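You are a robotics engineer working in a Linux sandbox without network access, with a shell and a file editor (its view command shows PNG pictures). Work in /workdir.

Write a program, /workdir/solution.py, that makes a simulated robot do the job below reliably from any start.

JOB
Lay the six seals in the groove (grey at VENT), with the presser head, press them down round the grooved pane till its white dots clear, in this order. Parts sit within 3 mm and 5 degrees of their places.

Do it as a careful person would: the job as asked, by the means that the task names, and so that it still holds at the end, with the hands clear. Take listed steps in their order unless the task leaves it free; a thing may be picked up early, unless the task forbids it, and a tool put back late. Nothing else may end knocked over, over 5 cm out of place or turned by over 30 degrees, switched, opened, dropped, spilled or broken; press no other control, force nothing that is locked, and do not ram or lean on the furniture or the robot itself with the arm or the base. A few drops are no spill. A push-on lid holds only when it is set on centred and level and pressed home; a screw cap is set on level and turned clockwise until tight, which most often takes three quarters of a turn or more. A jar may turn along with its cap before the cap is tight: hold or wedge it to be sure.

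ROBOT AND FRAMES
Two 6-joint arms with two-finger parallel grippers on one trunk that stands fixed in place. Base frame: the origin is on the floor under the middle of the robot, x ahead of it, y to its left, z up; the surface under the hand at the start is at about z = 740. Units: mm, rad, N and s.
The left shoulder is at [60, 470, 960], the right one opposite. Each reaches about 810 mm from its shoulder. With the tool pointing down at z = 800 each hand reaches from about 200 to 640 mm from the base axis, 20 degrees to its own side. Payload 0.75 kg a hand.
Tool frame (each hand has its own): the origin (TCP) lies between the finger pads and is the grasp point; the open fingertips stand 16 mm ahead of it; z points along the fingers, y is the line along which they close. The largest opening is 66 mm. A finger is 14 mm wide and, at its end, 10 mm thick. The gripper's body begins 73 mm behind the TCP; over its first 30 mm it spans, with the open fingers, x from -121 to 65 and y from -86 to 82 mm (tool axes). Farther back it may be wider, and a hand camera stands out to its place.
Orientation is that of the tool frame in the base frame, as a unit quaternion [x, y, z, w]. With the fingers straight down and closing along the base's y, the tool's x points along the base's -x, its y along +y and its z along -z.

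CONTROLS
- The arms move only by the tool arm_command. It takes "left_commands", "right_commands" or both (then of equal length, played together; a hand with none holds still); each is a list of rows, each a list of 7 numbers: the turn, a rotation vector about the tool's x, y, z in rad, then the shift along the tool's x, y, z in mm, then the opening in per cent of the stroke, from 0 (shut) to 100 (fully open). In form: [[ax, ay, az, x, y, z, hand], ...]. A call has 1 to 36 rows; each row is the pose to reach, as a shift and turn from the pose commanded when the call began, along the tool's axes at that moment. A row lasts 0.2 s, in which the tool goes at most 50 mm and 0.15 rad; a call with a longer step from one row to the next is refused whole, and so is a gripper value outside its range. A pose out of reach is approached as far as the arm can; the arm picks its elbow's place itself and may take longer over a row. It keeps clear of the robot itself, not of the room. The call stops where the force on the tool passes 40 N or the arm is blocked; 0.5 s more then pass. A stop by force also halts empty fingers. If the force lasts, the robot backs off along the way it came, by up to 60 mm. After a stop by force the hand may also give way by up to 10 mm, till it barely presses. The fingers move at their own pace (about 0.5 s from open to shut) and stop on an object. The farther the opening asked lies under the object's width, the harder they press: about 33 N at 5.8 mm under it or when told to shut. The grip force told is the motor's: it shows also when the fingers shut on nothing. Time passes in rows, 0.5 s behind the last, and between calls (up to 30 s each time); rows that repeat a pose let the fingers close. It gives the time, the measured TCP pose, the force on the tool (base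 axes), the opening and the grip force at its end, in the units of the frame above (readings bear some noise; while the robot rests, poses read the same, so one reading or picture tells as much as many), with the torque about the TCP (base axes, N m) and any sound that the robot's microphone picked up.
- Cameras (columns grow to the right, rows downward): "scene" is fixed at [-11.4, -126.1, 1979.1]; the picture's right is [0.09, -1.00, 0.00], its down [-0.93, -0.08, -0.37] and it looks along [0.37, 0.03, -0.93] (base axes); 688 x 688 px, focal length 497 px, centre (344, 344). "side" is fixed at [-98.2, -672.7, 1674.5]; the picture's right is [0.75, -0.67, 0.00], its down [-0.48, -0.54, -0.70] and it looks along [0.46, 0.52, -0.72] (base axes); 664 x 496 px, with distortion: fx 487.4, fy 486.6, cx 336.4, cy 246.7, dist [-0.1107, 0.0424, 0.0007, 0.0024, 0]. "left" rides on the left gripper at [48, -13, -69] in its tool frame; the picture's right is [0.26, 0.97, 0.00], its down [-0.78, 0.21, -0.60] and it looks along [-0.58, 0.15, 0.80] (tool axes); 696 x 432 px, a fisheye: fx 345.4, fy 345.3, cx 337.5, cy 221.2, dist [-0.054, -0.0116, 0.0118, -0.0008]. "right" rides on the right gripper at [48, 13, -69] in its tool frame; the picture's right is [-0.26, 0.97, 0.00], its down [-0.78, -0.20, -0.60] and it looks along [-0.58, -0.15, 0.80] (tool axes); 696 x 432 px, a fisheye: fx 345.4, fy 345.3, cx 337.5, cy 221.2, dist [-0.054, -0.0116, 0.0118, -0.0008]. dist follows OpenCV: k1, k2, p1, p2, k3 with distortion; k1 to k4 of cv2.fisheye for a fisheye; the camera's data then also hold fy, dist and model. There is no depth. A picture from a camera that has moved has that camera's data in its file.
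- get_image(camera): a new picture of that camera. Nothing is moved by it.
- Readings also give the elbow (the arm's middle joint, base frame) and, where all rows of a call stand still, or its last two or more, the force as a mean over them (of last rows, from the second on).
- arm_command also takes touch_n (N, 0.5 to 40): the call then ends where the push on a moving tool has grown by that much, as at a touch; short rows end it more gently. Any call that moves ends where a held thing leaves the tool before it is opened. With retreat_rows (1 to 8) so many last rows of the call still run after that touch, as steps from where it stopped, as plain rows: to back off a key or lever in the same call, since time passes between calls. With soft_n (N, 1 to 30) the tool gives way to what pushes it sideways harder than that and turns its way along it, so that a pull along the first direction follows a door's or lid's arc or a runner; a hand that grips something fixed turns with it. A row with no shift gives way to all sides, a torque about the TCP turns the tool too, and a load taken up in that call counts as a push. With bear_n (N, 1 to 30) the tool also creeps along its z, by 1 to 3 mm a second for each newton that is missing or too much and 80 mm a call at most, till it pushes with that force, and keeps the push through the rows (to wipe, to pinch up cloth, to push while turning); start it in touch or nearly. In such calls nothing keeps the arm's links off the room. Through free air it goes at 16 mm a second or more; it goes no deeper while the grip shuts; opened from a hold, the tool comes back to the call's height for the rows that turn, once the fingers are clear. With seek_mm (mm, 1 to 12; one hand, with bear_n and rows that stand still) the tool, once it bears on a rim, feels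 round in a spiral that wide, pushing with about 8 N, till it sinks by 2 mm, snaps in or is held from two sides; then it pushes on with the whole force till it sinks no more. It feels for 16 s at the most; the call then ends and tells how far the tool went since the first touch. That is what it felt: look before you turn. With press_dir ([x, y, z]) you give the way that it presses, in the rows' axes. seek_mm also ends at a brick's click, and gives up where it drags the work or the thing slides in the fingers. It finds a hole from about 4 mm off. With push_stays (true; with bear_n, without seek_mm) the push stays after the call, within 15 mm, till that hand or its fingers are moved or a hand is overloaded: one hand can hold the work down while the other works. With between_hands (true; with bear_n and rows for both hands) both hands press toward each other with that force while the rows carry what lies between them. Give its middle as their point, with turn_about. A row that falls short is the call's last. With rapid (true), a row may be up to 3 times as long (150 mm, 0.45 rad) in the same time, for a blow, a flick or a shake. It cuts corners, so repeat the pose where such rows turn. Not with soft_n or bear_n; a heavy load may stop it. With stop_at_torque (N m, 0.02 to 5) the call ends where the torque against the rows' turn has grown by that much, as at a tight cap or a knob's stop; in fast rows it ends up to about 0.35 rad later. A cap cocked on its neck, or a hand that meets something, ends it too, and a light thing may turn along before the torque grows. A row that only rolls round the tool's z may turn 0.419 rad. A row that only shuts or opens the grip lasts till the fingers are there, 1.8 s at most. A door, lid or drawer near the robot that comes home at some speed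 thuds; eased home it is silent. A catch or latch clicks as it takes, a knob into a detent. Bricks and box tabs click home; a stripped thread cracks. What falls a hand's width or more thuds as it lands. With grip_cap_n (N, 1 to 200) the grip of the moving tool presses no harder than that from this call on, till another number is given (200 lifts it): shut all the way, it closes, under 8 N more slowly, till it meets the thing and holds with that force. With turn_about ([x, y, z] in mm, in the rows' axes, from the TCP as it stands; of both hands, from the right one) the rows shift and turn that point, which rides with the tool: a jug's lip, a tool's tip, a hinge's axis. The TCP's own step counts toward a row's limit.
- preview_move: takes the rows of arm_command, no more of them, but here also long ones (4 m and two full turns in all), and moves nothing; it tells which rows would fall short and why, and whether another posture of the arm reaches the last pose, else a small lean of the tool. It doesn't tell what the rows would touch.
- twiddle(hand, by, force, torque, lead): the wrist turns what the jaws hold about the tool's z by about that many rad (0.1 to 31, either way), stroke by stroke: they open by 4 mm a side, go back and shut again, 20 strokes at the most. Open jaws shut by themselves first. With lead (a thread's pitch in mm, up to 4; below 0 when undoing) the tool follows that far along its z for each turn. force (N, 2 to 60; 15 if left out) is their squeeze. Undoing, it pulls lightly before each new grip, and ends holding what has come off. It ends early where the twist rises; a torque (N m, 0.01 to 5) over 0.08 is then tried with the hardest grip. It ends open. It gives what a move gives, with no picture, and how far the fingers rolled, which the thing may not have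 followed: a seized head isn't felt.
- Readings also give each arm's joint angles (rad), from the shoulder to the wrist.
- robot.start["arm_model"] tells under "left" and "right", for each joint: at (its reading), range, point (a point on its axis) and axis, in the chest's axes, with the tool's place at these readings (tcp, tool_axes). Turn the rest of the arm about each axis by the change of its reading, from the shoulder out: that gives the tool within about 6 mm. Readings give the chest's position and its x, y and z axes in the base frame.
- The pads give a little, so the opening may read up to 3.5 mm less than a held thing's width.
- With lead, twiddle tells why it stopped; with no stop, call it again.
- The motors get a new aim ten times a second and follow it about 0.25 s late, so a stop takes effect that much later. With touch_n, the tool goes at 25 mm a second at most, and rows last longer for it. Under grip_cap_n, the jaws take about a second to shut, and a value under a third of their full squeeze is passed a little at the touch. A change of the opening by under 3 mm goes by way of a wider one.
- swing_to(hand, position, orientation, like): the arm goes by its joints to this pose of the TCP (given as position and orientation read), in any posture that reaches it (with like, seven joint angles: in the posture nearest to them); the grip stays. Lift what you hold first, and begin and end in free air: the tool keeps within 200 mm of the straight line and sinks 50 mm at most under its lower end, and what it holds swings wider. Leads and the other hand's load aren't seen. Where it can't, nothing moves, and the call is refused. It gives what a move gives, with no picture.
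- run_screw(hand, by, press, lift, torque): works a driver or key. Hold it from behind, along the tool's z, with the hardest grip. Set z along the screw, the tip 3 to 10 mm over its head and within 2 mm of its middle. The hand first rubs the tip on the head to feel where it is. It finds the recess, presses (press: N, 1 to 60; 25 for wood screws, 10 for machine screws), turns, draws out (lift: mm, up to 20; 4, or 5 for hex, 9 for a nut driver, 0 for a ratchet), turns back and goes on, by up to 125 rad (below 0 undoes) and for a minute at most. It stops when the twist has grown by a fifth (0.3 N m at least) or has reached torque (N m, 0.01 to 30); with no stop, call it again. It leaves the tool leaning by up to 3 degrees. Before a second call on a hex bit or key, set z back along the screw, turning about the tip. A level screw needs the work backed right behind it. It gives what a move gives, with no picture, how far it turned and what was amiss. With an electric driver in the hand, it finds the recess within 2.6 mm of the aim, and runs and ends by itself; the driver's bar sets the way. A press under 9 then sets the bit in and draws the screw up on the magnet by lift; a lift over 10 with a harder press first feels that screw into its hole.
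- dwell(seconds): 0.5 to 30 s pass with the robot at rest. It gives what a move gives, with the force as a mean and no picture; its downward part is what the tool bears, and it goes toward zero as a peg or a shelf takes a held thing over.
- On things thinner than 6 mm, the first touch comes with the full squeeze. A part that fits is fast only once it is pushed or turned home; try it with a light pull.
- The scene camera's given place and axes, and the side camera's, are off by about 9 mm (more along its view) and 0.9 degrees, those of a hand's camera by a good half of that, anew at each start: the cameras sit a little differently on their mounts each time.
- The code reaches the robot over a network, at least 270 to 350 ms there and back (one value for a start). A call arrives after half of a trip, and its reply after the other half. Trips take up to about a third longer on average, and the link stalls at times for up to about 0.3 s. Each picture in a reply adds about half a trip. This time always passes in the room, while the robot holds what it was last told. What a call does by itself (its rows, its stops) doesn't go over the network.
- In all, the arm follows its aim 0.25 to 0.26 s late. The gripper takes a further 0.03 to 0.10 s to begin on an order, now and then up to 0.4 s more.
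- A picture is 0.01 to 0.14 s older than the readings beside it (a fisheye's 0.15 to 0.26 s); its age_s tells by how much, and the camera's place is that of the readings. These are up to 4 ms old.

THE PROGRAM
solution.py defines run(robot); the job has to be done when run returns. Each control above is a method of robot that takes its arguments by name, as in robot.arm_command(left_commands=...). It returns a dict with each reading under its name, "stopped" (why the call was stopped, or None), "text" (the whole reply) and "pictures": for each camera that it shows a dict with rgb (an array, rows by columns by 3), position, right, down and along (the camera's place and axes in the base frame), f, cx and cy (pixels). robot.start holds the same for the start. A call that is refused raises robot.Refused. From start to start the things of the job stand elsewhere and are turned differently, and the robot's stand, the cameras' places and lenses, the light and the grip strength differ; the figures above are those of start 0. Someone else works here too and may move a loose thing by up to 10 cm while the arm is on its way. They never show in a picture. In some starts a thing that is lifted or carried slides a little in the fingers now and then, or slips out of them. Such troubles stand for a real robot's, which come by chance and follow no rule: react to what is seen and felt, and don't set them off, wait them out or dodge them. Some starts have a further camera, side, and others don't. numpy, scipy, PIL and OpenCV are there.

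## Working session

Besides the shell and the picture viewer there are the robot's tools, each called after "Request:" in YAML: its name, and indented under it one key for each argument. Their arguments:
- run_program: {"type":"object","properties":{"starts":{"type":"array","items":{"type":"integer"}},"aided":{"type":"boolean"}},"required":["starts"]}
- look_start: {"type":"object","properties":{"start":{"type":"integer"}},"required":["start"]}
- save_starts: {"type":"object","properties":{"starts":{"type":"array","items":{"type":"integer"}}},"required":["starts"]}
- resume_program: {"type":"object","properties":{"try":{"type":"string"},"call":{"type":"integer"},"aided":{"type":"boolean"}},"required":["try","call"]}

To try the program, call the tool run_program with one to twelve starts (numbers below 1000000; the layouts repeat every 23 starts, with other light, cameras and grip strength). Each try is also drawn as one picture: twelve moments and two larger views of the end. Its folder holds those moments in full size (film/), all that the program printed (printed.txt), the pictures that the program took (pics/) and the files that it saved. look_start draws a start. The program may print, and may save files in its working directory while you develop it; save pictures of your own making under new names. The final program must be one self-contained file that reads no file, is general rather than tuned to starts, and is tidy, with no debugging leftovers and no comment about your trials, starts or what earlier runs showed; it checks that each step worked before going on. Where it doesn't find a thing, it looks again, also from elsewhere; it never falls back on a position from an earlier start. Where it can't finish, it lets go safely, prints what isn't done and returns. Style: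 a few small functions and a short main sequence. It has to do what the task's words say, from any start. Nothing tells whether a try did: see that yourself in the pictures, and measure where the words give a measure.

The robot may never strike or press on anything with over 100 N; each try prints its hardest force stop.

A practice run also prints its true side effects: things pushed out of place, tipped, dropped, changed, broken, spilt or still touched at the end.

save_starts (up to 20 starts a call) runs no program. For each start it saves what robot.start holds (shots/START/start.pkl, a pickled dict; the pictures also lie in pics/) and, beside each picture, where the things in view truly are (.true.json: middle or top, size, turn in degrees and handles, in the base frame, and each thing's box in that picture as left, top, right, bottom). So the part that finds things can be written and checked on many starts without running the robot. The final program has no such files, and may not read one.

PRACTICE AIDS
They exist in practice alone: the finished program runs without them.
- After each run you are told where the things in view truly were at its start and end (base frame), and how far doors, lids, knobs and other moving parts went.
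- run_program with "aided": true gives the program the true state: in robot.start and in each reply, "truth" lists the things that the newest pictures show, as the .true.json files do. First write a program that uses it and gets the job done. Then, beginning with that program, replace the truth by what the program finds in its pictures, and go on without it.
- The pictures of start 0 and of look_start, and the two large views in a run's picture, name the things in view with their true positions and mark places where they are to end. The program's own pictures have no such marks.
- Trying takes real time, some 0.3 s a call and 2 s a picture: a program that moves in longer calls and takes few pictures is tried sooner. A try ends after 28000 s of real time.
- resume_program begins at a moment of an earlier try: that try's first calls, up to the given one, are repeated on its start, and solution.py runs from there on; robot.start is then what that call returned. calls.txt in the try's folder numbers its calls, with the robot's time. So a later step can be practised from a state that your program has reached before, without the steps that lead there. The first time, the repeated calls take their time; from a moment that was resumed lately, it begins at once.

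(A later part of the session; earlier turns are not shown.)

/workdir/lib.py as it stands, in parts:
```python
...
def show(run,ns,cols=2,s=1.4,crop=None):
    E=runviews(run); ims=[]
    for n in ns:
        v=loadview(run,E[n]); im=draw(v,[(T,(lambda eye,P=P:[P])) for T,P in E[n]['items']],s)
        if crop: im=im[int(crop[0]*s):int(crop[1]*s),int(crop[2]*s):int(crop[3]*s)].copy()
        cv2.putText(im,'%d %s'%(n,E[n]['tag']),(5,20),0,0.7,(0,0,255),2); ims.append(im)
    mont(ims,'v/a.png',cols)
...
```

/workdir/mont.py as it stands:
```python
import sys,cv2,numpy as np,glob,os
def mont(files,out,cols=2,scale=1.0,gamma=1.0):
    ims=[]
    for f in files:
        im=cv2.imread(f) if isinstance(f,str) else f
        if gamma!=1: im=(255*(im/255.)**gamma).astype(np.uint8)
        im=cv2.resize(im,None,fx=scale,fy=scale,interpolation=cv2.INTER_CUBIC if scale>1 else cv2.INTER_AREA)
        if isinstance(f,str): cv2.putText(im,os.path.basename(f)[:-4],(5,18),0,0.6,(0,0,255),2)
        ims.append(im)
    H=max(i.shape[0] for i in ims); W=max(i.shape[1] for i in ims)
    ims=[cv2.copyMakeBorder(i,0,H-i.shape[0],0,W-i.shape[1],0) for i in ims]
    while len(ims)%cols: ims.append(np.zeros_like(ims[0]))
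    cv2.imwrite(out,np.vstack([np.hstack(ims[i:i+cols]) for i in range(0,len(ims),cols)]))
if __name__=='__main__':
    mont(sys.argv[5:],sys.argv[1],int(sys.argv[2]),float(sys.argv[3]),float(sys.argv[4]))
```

```bash
cd /workdir && python3 -c "
from lib import *
show('runs/054_start3',[56,59,65,60],2,1.3)"; for s in 6 10; do echo "== $s"; grep -E "STOOD|TROUBLE|gripped|PLAN|=== " runs/054_start$s/out.txt | sed -n '/STOOD/,$p' | cut -c1-150 | head -50; done
```

```text
== 6
#71 t181  === STOOD rocker [ 396.   -165.    753.54] TRUE [402.0, -164.0, 762.0] yaw -179.0 tilt 90 z [731.0, 793.0]
#74 t190  === SLOT 0
#77 t201  PLAN corner left 0.31 [-3.  0. 23.] lean 12.00 36.00 [522. 384. 766.]
#83 t211  gripped 11.70 [-0.83 -0.44 -0.79]
#103 t246  === SLOT 1
#105 t252  PLAN corner left 2.54 [-30.   6.  23.] lean 24.00 36.00 [521. 135. 766.]
#111 t263  gripped 11.80 [ 0.18 -1.28  2.67]
#128 t295  === SLOT 2
#135 t314  TROUBLE the corner is not where it was ['seal_pane', 'lay_seals', 'lay_seal', 'fetch', 'inspect']
#139 t322  === SLOT 2
#144 t339  TROUBLE the corner is not where it was ['seal_pane', 'lay_seals', 'lay_seal', 'fetch', 'inspect']
#148 t348  === SLOT 2
#153 t365  TROUBLE the corner is not where it was ['seal_pane', 'lay_seals', 'lay_seal', 'fetch', 'inspect']
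#157 t373  === SLOT 2
#160 t390  PLAN corner left 7.86 [-60.  31.  23.] lean 24.00 36.00 [459. 465. 740.]
#166 t404  gripped 10.70 [ 1.42 -0.62  0.08]
#178 t424  PLAN corner left 0.45 [-11.   1.  23.] lean 12.00 36.00 [383. 385. 766.]
#184 t434  gripped 11.50 [ 2.11  0.91 -0.92]
#201 t468  === SLOT 3
#201 t468  TROUBLE no way was found to take the corner ['seal_pane', 'lay_seals', 'lay_seal', 'fetch']
#207 t494  PLAN rocker right 0.30 [-0.  0. 22.] lean 0.00 36.00 [ 417. -165.  750.]
#213 t508  gripped 14.60 [1.9  0.45 0.12]
#225 t529  === SLOT 3
#227 t541  PLAN corner right 3.31 [ 0. -0. 22.] lean 0.00 36.00 [312.   3. 740.]
#233 t551  gripped 11.60 [ 0.28 -0.04 -1.54]
#247 t584  PLAN corner left 0.31 [-3.  0. 23.] lean 12.00 36.00 [382. 136. 766.]
#253 t595  gripped 12.10 [ 0.35 -0.1  -0.39]
#277 t640  PLAN corner left 0.31 [-3.  0. 23.] lean 12.00 36.00 [383. 135. 766.]
#283 t651  gripped 11.90 [ 1.26 -0.61 -0.92]
#307 t693  PLAN corner left 0.00 [-26.   5.  22.] lean 30.00 36.00 [312.   3. 740.]
#314 t709  gripped 0.10 [ 0.87 -0.59  1.36]
#314 t709  TROUBLE the fingers missed the corner ['seal_pane', 'lay_seals', 'lay_seal', 'turn_over', 'fetch', 'take', 'grip']
#320 t728  PLAN corner left 0.00 [-0.  0. 22.] lean 0.00 36.00 [333.  87. 740.]
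#326 t742  gripped 11.80 [ 0.21 -1.15  0.59]
#335 t761  === SLOT 3
#337 t763  PLAN corner left 0.31 [-3.  0. 23.] lean 12.00 36.00 [382. 136. 766.]
#343 t774  gripped 11.90 [-1.5   0.49  0.69]
#365 t819  PLAN corner left 0.31 [-3.  0. 23.] lean 12.00 36.00 [383. 135. 766.]
#371 t829  gripped 11.90 [ 0.52 -0.46 -0.29]
#409 t895  PLAN corner left 3.00 [-0.  0. 22.] lean 0.00 36.00 [333.  87. 740.]
#416 t912  gripped 11.40 [ 0.18 -0.26 -1.43]
#428 t934  PLAN corner left 0.00 [-26.   5.  22.] lean 30.00 36.00 [312.   3. 740.]
#434 t944  gripped 11.80 [-0.18  0.13 -0.07]
#446 t974  gripped 11.90 [-0.02  0.06  1.1 ]
#465 t1025  PLAN corner left 0.31 [-3.  0. 23.] lean 12.00 36.00 [382. 136. 766.]
#471 t1035  gripped 11.70 [-0.23 -1.4   0.71]
#491 t1071  === SLOT 4
#496 t1088  PLAN straight right 3.30 [-0.  0. 22.] lean 0.00 36.00 [312.   3. 740.]
#502 t1098  gripped 10.90 [ 0.36 -0.22 -0.31]
#516 t1133  PLAN straight left 0.30 [-12.   0.  22.] lean 0.00 36.00 [542. 260. 766.]
== 10
```

View /workdir/v/a.png

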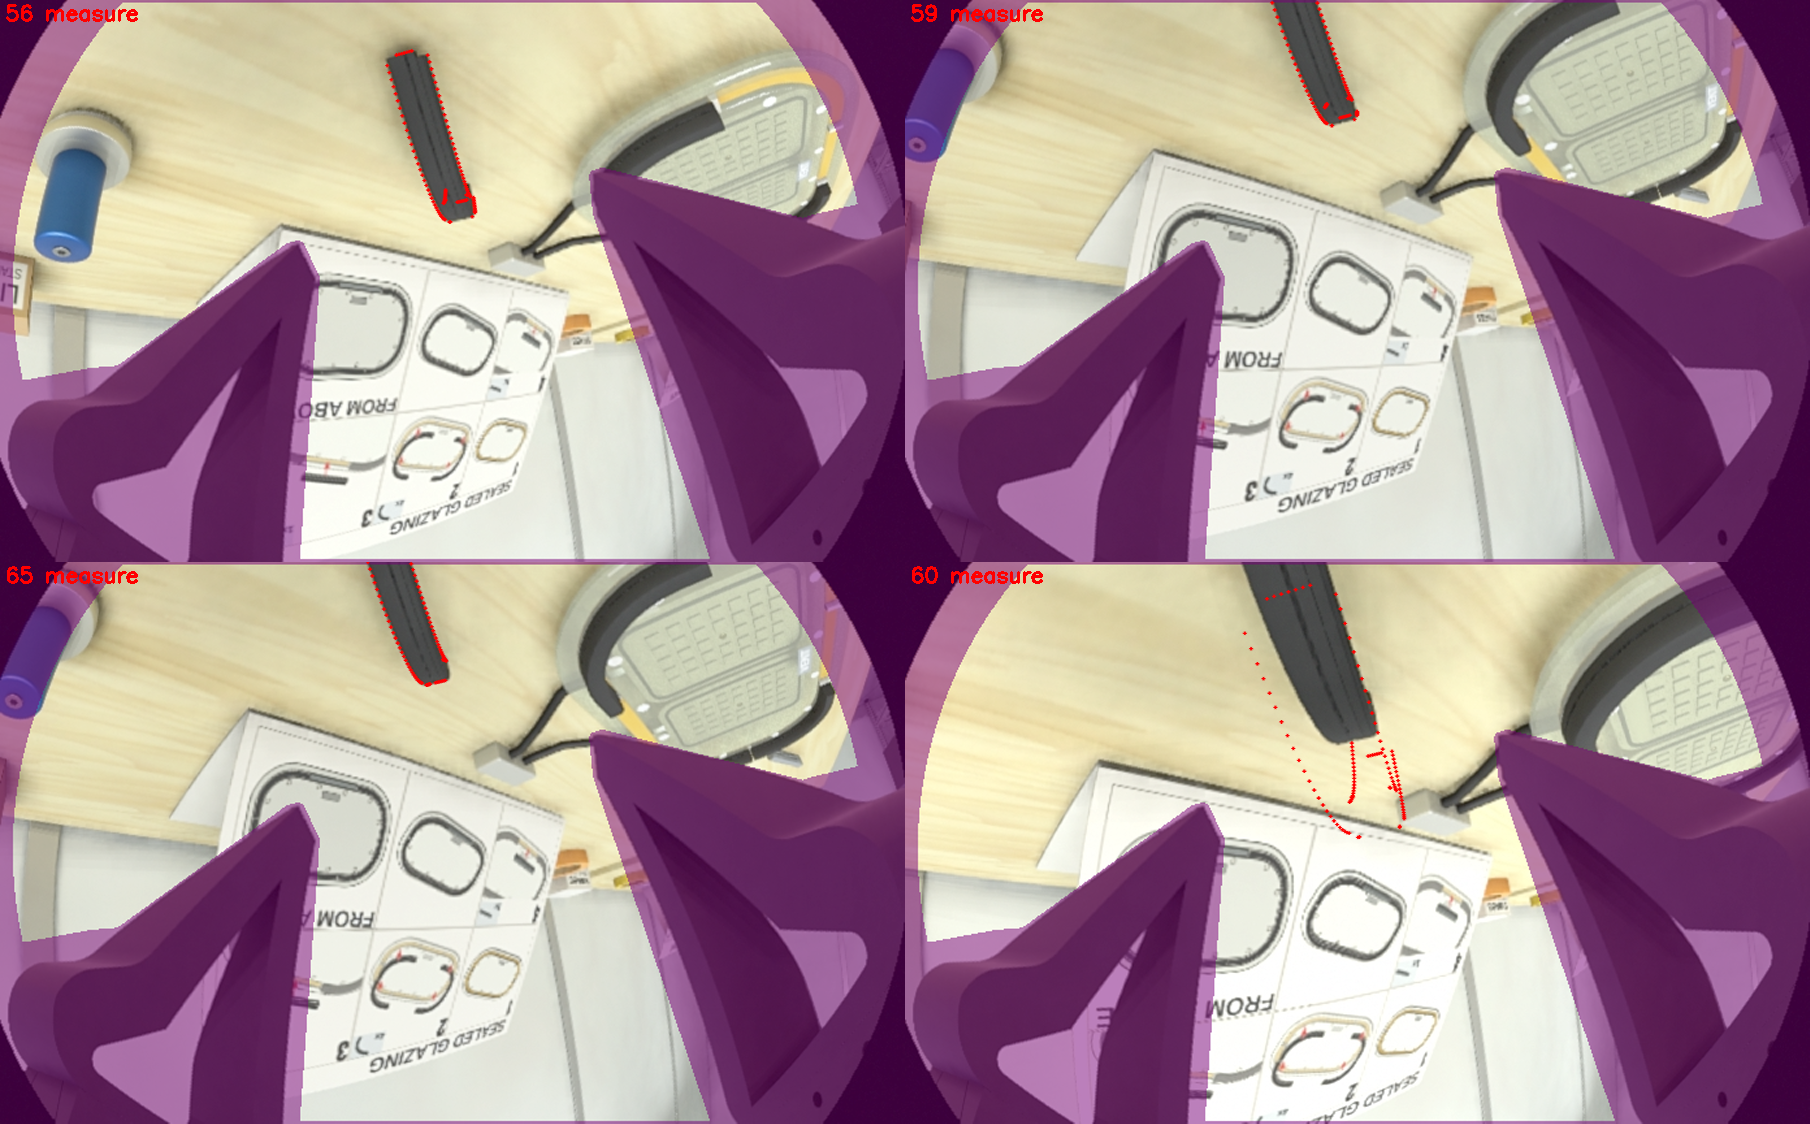

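```bash
cd /workdir && grep -vE "drive|solve| pane |fingers " runs/054_start6/out.txt | awk '{n=substr($1,2)+0} (n>=128 && n<=166)||(n>=296&&n<=326)' | sed 's/, 740.0\]/]/g; s/\.0\b//g; s/array//g' | cut -c1-230; echo; grep -E "STAND|TROUBLE|measure|survey" runs/054_start10/out.txt | sed 's/, 740.0\]/]/g; s/\.0\b//g; s/array//g'| cut -c1-230 | head -50
```

```text
#128 t295  SHADE 1 0.01 0.27
#128 t295 [v34] SEATED 1 0.35 [0.35 0.13 0.27] TRUE [506, 147, 774] yaw -135 tilt 0 z [766, 781]
#128 t295  === SLOT 2
#133 t311  spot []
#133 t311 [v35] measure corner 0.19 21 [ 1.66 -3.22  0.24  0.   -0.    0.01] [ 414.59 -165.7   740.23] TRUE [402, -164, 762] yaw -179 tilt 90 z [731, 793]
#133 t311 [v36] measure corner 0.43 47 [-34.25  -2.21  40.84   1.09  -0.3    0.35] [ 383.59 -157.25  771.5 ] TRUE [402, -164, 762] yaw -179 tilt 90 z [731, 793]
#133 t311 [v37] measure corner 0.25 27 [-23.85  -4.44   0.45   0.    -0.     0.08] [ 389.94 -166.75  740.43] TRUE [402, -164, 762] yaw -179 tilt 90 z [731, 793]
#135 t314  spot []
#135 t314 [v38] measure corner 0.26 27 [-1.89 -3.44 -0.46  0.    0.    0.03] [ 411.23 -165.88  739.53] TRUE [402, -164, 762] yaw -179 tilt 90 z [731, 793]
#135 t314 [v39] measure corner 0.43 37 [-13.96   0.72  49.86   1.1    0.01  -0.03] [ 398.5  -154.95  778.68] TRUE [402, -164, 762] yaw -179 tilt 90 z [731, 793]
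#135 t314 [v40] measure corner 0.23 21 [-6.2  -2.46 -0.29 -0.    0.   -0.09] [ 405.44 -165.07  739.71] TRUE [402, -164, 762] yaw -179 tilt 90 z [731, 793]
#135 t314  TROUBLE the corner is not where it was ['seal_pane', 'lay_seals', 'lay_seal', 'fetch', 'inspect']
#138 t322  survey [('straight', [438, -87]), ('vent', [420, 594]), ('corner', [460, 421]), ('presser', [627, -105])] {'corner': 1}
#138 t322  survey [('straight', [438, -87]), ('vent', [420, 594]), ('corner', [460, 421]), ('presser', [627, -105])] {'corner': 1}
#138 t322  survey [('straight', [438, -87]), ('vent', [420, 594]), ('corner', [460, 421]), ('presser', [627, -105])] {'corner': 1}
#139 t322  survey [('straight', [435, -165]), ('straight', [435, -93]), ('vent', [420, 591]), ('corner', [562, 399]), ('corner', [372, 175]), ('vent', [360, 297]), ('presser', [615, -120])] {}
#139 t322  === SLOT 2
#142 t336  spot []
#142 t336 [v41] measure corner 0.01 1 [ 0.07  0.21  0.    0.    0.   -0.  ] [561.7  399.73 740.  ] TRUE [506, 373, 774] yaw -45 tilt 0 z [766, 781]
#142 t336 [v42] measure corner 0.39 43 [-17.8  -23.13   8.38   0.21  -0.54   0.05] [546.   376.59 741.54] TRUE [506, 373, 774] yaw -45 tilt 0 z [766, 781]
#142 t336 [v43] measure corner 0.14 15 [-20.23 -21.29  -1.51  -0.    -0.     0.06] [541.74 377.56 738.46] TRUE [506, 373, 774] yaw -45 tilt 0 z [766, 781]
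#144 t339  spot []
#144 t339 [v44] measure corner 0.02 2 [ 1.56 -5.66 -0.01  0.   -0.   -0.07] [562.87 394.58 739.99] TRUE [506, 373, 774] yaw -45 tilt 0 z [766, 781]
#144 t339 [v45] measure corner 0.44 37 [-11.45 -29.38  13.83   0.33  -0.68  -0.05] [553.07 372.07 745.16] TRUE [506, 373, 774] yaw -45 tilt 0 z [766, 781]
#144 t339 [v46] measure corner 0.07 6 [-14.43 -27.61   0.16   0.     0.    -0.01] [547.17 371.96 740.16] TRUE [506, 373, 774] yaw -45 tilt 0 z [766, 781]
#144 t339  TROUBLE the corner is not where it was ['seal_pane', 'lay_seals', 'lay_seal', 'fetch', 'inspect']
#147 t348  survey [('straight', [438, -87]), ('vent', [420, 594]), ('corner', [460, 421]), ('presser', [630, -105])] {'corner': 1}
#147 t348  survey [('straight', [438, -87]), ('vent', [420, 594]), ('corner', [460, 421]), ('presser', [630, -105])] {'corner': 1}
#147 t348  survey [('straight', [438, -87]), ('vent', [420, 594]), ('corner', [460, 421]), ('presser', [630, -105])] {'corner': 1}
#148 t348  survey [('straight', [432, -165]), ('straight', [432, -93]), ('vent', [417, 591]), ('corner', [372, 169]), ('corner', [542, 422]), ('vent', [357, 297]), ('presser', [612, -120])] {}
#148 t348  === SLOT 2
#151 t362  spot []
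#151 t362 [v47] measure corner 0.02 2 [ 0.13 -5.21  0.12  0.   -0.   -0.1 ] [540.77 417.32 740.12] TRUE [506, 373, 774] yaw -45 tilt 0 z [766, 781]
#151 t362 [v48] measure corner 0.23 25 [ 26.35 -24.47  91.28   0.4    0.73  -0.21] [566.69 398.61 833.49] TRUE [506, 373, 774] yaw -45 tilt 0 z [766, 781]
#151 t362 [v49] measure corner 0.03 3 [-71.86   4.42  -0.05  -0.     0.    -0.33] [466.81 429.17 739.95] TRUE [457, 425, 748] yaw 174 tilt 0 z [740, 755]
#153 t365  spot []
#153 t365 [v50] measure corner 0.11 10 [-15.34  -3.32   0.26  -0.    -0.    -0.18] [524.54 419.95 740.26] TRUE [506, 373, 774] yaw -45 tilt 0 z [766, 781]
#153 t365 [v51] measure corner 0.27 30 [  0.76 -22.85  47.21   0.3    0.24  -0.27] [539.79 401.43 786.53] TRUE [506, 373, 774] yaw -45 tilt 0 z [766, 781]
#153 t365 [v52] measure corner 0.17 19 [-22.22 -25.32  -0.04   0.     0.    -0.18] [517.67 397.93 739.96] TRUE [506, 373, 774] yaw -45 tilt 0 z [766, 781]
#153 t365  TROUBLE the corner is not where it was ['seal_pane', 'lay_seals', 'lay_seal', 'fetch', 'inspect']
#156 t373  survey [('vent', [420, 594]), ('straight', [438, -87]), ('corner', [460, 421]), ('presser', [630, -105])] {'corner': 1}
#156 t373  survey [('vent', [420, 594]), ('straight', [438, -87]), ('corner', [460, 421]), ('presser', [630, -105])] {'corner': 1}
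#156 t373  survey [('vent', [420, 594]), ('straight', [438, -87]), ('corner', [460, 421]), ('presser', [630, -105])] {'corner': 1}
#157 t373  survey [('straight', [435, -165]), ('straight', [435, -93]), ('vent', [420, 591]), ('corner', [372, 175]), ('vent', [360, 297]), ('presser', [615, -120])] {}
#157 t373  === SLOT 2
#160 t390  spot [('corner', ([464., 430., 740.]))]
#160 t390 [v53] measure corner 0.67 39 [ 5.64 -3.88  0.6   0.    0.    0.08] [468.43 425.73 740.62] TRUE [457, 425, 748] yaw 174 tilt 0 z [740, 755]
#160 t390 [v54] measure corner 0.90 76 [-0.5  -5.15  3.27  0.02 -0.02  0.04] [462.8  424.41 743.6 ] TRUE [457, 425, 748] yaw 174 tilt 0 z [740, 755]
#160 t390 [v55] measure corner 0.92 78 [-2.78 -7.51  0.14  0.    0.    0.03] [460.59 422.04 740.16] TRUE [457, 425, 748] yaw 174 tilt 0 z [740, 755]
#160 t390  PLAN corner left 7.86 [-60.  31.  23.] lean 24.00 36.00 [459. 465. 740.]
#162 t397 [v56] measure corner 0.95 55 [-0.79 -0.03  1.12 -0.   -0.    0.01] [459.64 422.03 741.25] TRUE [457, 425, 748] yaw 174 tilt 0 z [740, 755]
#166 t404  gripped 10.70 [ 1.42 -0.62  0.08]
#296 t670  OFF 2.20 [[3.1, 1, -2.4], [3.4, -0.5, -2], [2.3, -1.7, -1.8]] [ 4. -5.  7.]
#301 t681  SHADE 3 0.02 0.29
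#301 t681 [v99] SEATED 3 3.28 [3.28 1.81 1.35] TRUE [389, 147, 775] yaw -46 tilt 177 z [765, 786]
#303 t684  SHADE 3 0.02 0.28
#303 t684 [v101] SEATED 3 3.48 [3.48 2.4  2.46] TRUE [389, 147, 775] yaw -46 tilt 177 z [765, 786]
#305 t688  SHADE 3 0.02 0.25
#305 t688 [v103] SEATED 3 3.67 [3.67 1.74 1.11] TRUE [389, 147, 775] yaw -46 tilt 177 z [765, 786]
#307 t693  spot [('corner', ([373., 156., 770.]))]
#307 t693 [v104] measure corner 0.67 56 [11.88  2.61  2.22  0.03 -0.01 -0.01] [384.85 158.62 772.5 ] TRUE [389, 147, 775] yaw -46 tilt 177 z [765, 786]
#307 t693 [v105] measure corner 0.77 58 [12.29  2.79  3.67  0.04 -0.06 -0.02] [385.28 158.67 774.57] TRUE [389, 147, 775] yaw -46 tilt 177 z [765, 786]
#307 t693 [v106] measure corner 0.34 34 [-13.29  26.47 -29.06   0.01   0.01  -0.09] [360.09 181.51 740.96] TRUE [389, 147, 775] yaw -46 tilt 177 z [765, 786]
#307 t693  PLAN corner left 0.00 [-26.   5.  22.] lean 30.00 36.00 [312.   3. 740.]
#310 t702 [v107] measure corner 0.60 56 [-2.22  0.5   2.43  0.09  0.01  0.08] [382.15 160.01 775.31] TRUE [389, 147, 775] yaw -46 tilt 177 z [765, 786]
#314 t709  gripped 0.10 [ 0.87 -0.59  1.36]
#317 t716  survey [('corner', [392, 145, 770]), ('straight', [438, -87]), ('vent', [420, 594]), ('presser', [630, -105])] {}
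#320 t728  spot [('corner', ([386., 149., 770.]))]
#320 t728 [v108] measure corner 0.91 100 [ 8.45 -6.07 -3.34  0.04 -0.04  0.19] [392.67 144.68 767.42] TRUE [390, 147, 776] yaw -45 tilt 173 z [766, 786]
#320 t728 [v109] measure corner 0.97 107 [ 8.8  -5.46 -4.79  0.08 -0.1   0.18] [393.   145.19 766.81] TRUE [390, 147, 776] yaw -45 tilt 173 z [766, 786]
#320 t728 [v110] measure corner 0.52 57 [ 19.31 -15.23 -27.78  -0.01  -0.     0.27] [402.75 136.28 742.16] TRUE [390, 147, 776] yaw -45 tilt 173 z [766, 786]
#320 t728  PLAN corner left 0.00 [-0.  0. 22.] lean 0.00 36.00 [333.  87. 740.]
#322 t735 [v111] measure corner 0.83 83 [ 0.64  0.41  0.73  0.02 -0.04  0.01] [393.18 145.17 768.66] TRUE [390, 147, 776] yaw -45 tilt 173 z [766, 786]
#326 t742  gripped 11.80 [ 0.21 -1.15  0.59]

#34 t83  survey [('corner', [594, 437]), ('corner', [408, -42]), ('corner', [411, 381]), ('corner', [558, 8]), ('vent', [354, 537]), ('straight', [363, -123]), ('presser', [651, -108])] {}
#34 t83  === COULD NOT STAND no way was found to take the corner
#35 t83  survey [('corner', [594, 437]), ('corner', [408, -42]), ('corner', [411, 381]), ('vent', [354, 537]), ('straight', [363, -123]), ('presser', [651, -108])] {'corner': 1}
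#35 t83  survey [('corner', [594, 437]), ('corner', [408, -42]), ('corner', [411, 381]), ('vent', [354, 537]), ('straight', [363, -123]), ('presser', [651, -108])] {'corner': 1}
#35 t83  survey [('corner', [594, 437]), ('corner', [408, -42]), ('corner', [411, 381]), ('vent', [354, 537]), ('straight', [363, -123]), ('presser', [651, -108])] {'corner': 1}
#36 t83  survey [('corner', [600, 431]), ('straight', [327, -39]), ('straight', [321, -162]), ('straight', [381, -297]), ('straight', [330, 81]), ('straight', [345, 240]), ('presser', [663, -120])] {'corner': 1}
#36 t83  survey [('corner', [600, 431]), ('straight', [327, -39]), ('straight', [321, -162]), ('straight', [381, -297]), ('straight', [330, 81]), ('straight', [345, 240]), ('rocker', [486, 333, 754]), ('presser', [663, -120])] {}
#38 t114 [v12] measure rocker 0.27 30 [-15.27  11.23   2.44   0.04   0.    -0.12] [470.77 343.72 755.97] 
#38 t114 [v13] measure rocker 0.33 36 [ -4.32   2.18 -24.37  -0.4   -0.4   -0.2 ] [477.1  340.79 727.07] 
#38 t114 [v14] measure rocker 0.26 29 [-7.78  6.19  0.46  0.   -0.   -0.19] [478.21 339.18 754.  ] 
#40 t117 [v15] measure rocker 0.25 28 [-21.59  19.36  -0.43   0.06   0.06  -0.14] [465.13 351.45 753.06] 
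#40 t117 [v16] measure rocker 0.28 31 [-10.88   4.47 -11.08   0.14   0.24  -0.1 ] [478.22 335.39 741.93] 
#40 t117 [v17] measure rocker 0.25 27 [-10.78   5.36  -0.11  -0.     0.    -0.14] [475.23 338.37 753.43] 
#40 t117  TROUBLE the rocker is not where it was ['seal_pane', 'gather', 'tip_over', 'fetch', 'inspect']
#42 t124  survey [('corner', [594, 437]), ('corner', [408, -42]), ('corner', [411, 381]), ('vent', [354, 537]), ('straight', [363, -123]), ('presser', [651, -108])] {'corner': 1}
#42 t124  survey [('corner', [594, 437]), ('corner', [408, -42]), ('corner', [411, 381]), ('vent', [354, 537]), ('straight', [363, -123]), ('presser', [651, -108])] {'corner': 1}
#42 t124  survey [('corner', [594, 437]), ('corner', [408, -42]), ('corner', [411, 381]), ('vent', [354, 537]), ('straight', [363, -123]), ('presser', [651, -108])] {'corner': 1}
#43 t124  survey [('corner', [600, 431]), ('straight', [327, -147]), ('straight', [330, -30]), ('straight', [387, -285]), ('straight', [333, 75]), ('corner', [359, 203, 770]), ('presser', [663, -120])] {}
#46 t143 [v18] measure corner 0.24 26 [ 5.48 -6.78 -2.59  0.09  0.07  0.12] [363.08 197.33 767.41] TRUE [415, 381, 748] yaw -13 tilt 0 z [740, 755]
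#46 t143 [v19] measure corner 0.39 43 [ 14.17 -20.22 -27.23   0.17   0.03   0.18] [371.26 184.38 743.81] TRUE [415, 381, 748] yaw -13 tilt 0 z [740, 755]
#46 t143 [v20] measure corner 0.33 36 [ 18.02 -20.51 -30.44   0.     0.01   0.19] [374.99 184.27 739.51] TRUE [415, 381, 748] yaw -13 tilt 0 z [740, 755]
#48 t145 [v21] measure corner 0.25 27 [  5.48 -10.13  -2.67   0.16   0.12   0.15] [362.85 194.24 767.38] TRUE [415, 381, 748] yaw -13 tilt 0 z [740, 755]
#48 t145 [v22] measure corner 0.35 38 [ 13.34 -17.91 -24.39   0.33  -0.03   0.21] [370.15 186.55 748.52] TRUE [415, 381, 748] yaw -13 tilt 0 z [740, 755]
#48 t145 [v23] measure corner 0.25 28 [ 15.3  -18.13 -29.9    0.     0.     0.19] [372.29 186.64 740.08] TRUE [415, 381, 748] yaw -13 tilt 0 z [740, 755]
#48 t145  TROUBLE the corner is not where it was ['seal_pane', 'gather', 'fetch', 'inspect']
#51 t154  survey [('corner', [594, 437]), ('corner', [408, -42]), ('corner', [411, 381]), ('vent', [354, 537]), ('straight', [363, -123]), ('presser', [651, -108])] {'corner': 1}
#51 t154  survey [('corner', [594, 437]), ('corner', [408, -42]), ('corner', [411, 381]), ('vent', [354, 537]), ('straight', [363, -123]), ('presser', [651, -108])] {'corner': 1}
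#51 t154  survey [('corner', [594, 437]), ('corner', [408, -42]), ('corner', [411, 381]), ('vent', [354, 537]), ('straight', [363, -123]), ('presser', [651, -108])] {'corner': 1}
#52 t154  survey [('corner', [600, 431]), ('straight', [333, -33]), ('straight', [336, 84]), ('straight', [387, -273]), ('straight', [327, -141]), ('straight', [351, 285]), ('presser', [663, -120])] {'corner': 1}
#52 t154  survey [('corner', [600, 431]), ('straight', [333, -33]), ('straight', [336, 84]), ('straight', [387, -273]), ('straight', [327, -141]), ('straight', [351, 285]), ('presser', [663, -120])] {'corner': 1}
#52 t154  survey [('corner', [600, 431]), ('straight', [333, -33]), ('straight', [336, 84]), ('straight', [387, -273]), ('straight', [327, -141]), ('straight', [351, 285]), ('presser', [663, -120])] {'corner': 1}
#55 t175  survey [] {'corner': 1}
#57 t178  survey [('corner', [417, 372])] {'corner': 1}
#59 t182  survey [('corner', [405, 384]), ('vent', [354, 534])] {'corner': 1}
#61 t185  survey [('vent', [354, 540])] {'corner': 1}
#63 t191  survey [('corner', [529, 36]), ('straight', [426, -57])] {}
#65 t198 [v24] measure corner 1.00 110 [ 2.66 -1.68 -0.5  -0.    0.    0.03] [599.24 438.35 739.47] TRUE [607, 440, 748] yaw 113 tilt 0 z [740, 755]
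#67 t201 [v25] measure corner 0.90 83 [-0.73  0.46  0.41  0.    0.   -0.  ] [598.52 438.8  739.89] TRUE [607, 440, 748] yaw 113 tilt 0 z [740, 755]
#94 t249 [v33] measure corner 0.99 109 [-0.95 -0.13 -0.81 -0.   -0.    0.01] [406.61 -41.76 739.16] TRUE [411, -40, 748] yaw 168 tilt 0 z [740, 755]
#96 t252 [v34] measure corner 0.89 85 [-0.83 -0.63  0.75 -0.    0.   -0.  ] [405.82 -42.41 739.9 ] TRUE [411, -40, 748] yaw 168 tilt 0 z [740, 755]
#124 t302 [v42] measure corner 1.00 101 [ 2.73  0.06 -0.19  0.   -0.   -0.01] [411.04 383.73 739.8 ] TRUE [415, 381, 748] yaw -13 tilt 0 z [740, 755]
#124 t302 [v43] measure corner 0.99 109 [ 2.72  0.15  0.16  0.   -0.01 -0.  ] [411.06 383.81 740.1 ] TRUE [415, 381, 748] yaw -13 tilt 0 z [740, 755]
#124 t302 [v44] measure corner 0.99 109 [ 2.75  0.06 -0.17  0.   -0.   -0.01] [411.06 383.73 739.82] TRUE [415, 381, 748] yaw -13 tilt 0 z [740, 755]
#126 t307 [v45] measure corner 0.99 83 [-0.45  0.38 -0.08  0.   -0.    0.  ] [410.63 384.1  739.69] TRUE [415, 381, 748] yaw -13 tilt 0 z [740, 755]
#150 t354 [v53] measure corner 0.81 51 [ 5.74 -1.02 -0.34  0.    0.   -0.17] [532.7   36.5  739.66] TRUE [555, 6, 748] yaw -70 tilt 0 z [740, 755]
#150 t354 [v54] measure corner 0.58 64 [11.03 -5.13  1.91 -0.01  0.03 -0.27] [536.98  33.15 742.17] TRUE [555, 6, 748] yaw -70 tilt 0 z [740, 755]
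#150 t354 [v55] measure corner 0.56 62 [12.48 -6.11  0.51  0.    0.   -0.3 ] [538.2   32.35 740.53] TRUE [555, 6, 748] yaw -70 tilt 0 z [740, 755]
#152 t357 [v56] measure corner 0.83 58 [ 5.87 -4.58  0.09  0.   -0.   -0.11] [537.45  32.77 739.71] TRUE [555, 6, 748] yaw -70 tilt 0 z [740, 755]
#211 t464 [v72] measure corner 0.77 85 [ 2.24 -6.75  0.86  0.02  0.    0.16] [372.14  96.44 770.86] TRUE [382, 91, 778] yaw 111 tilt 0 z [770, 786]
#211 t464 [v73] measure corner 0.99 109 [  5.52 -14.42  -1.28  -0.    -0.01   0.26] [375.04  89.96 768.81] TRUE [382, 91, 778] yaw 111 tilt 0 z [770, 786]
```

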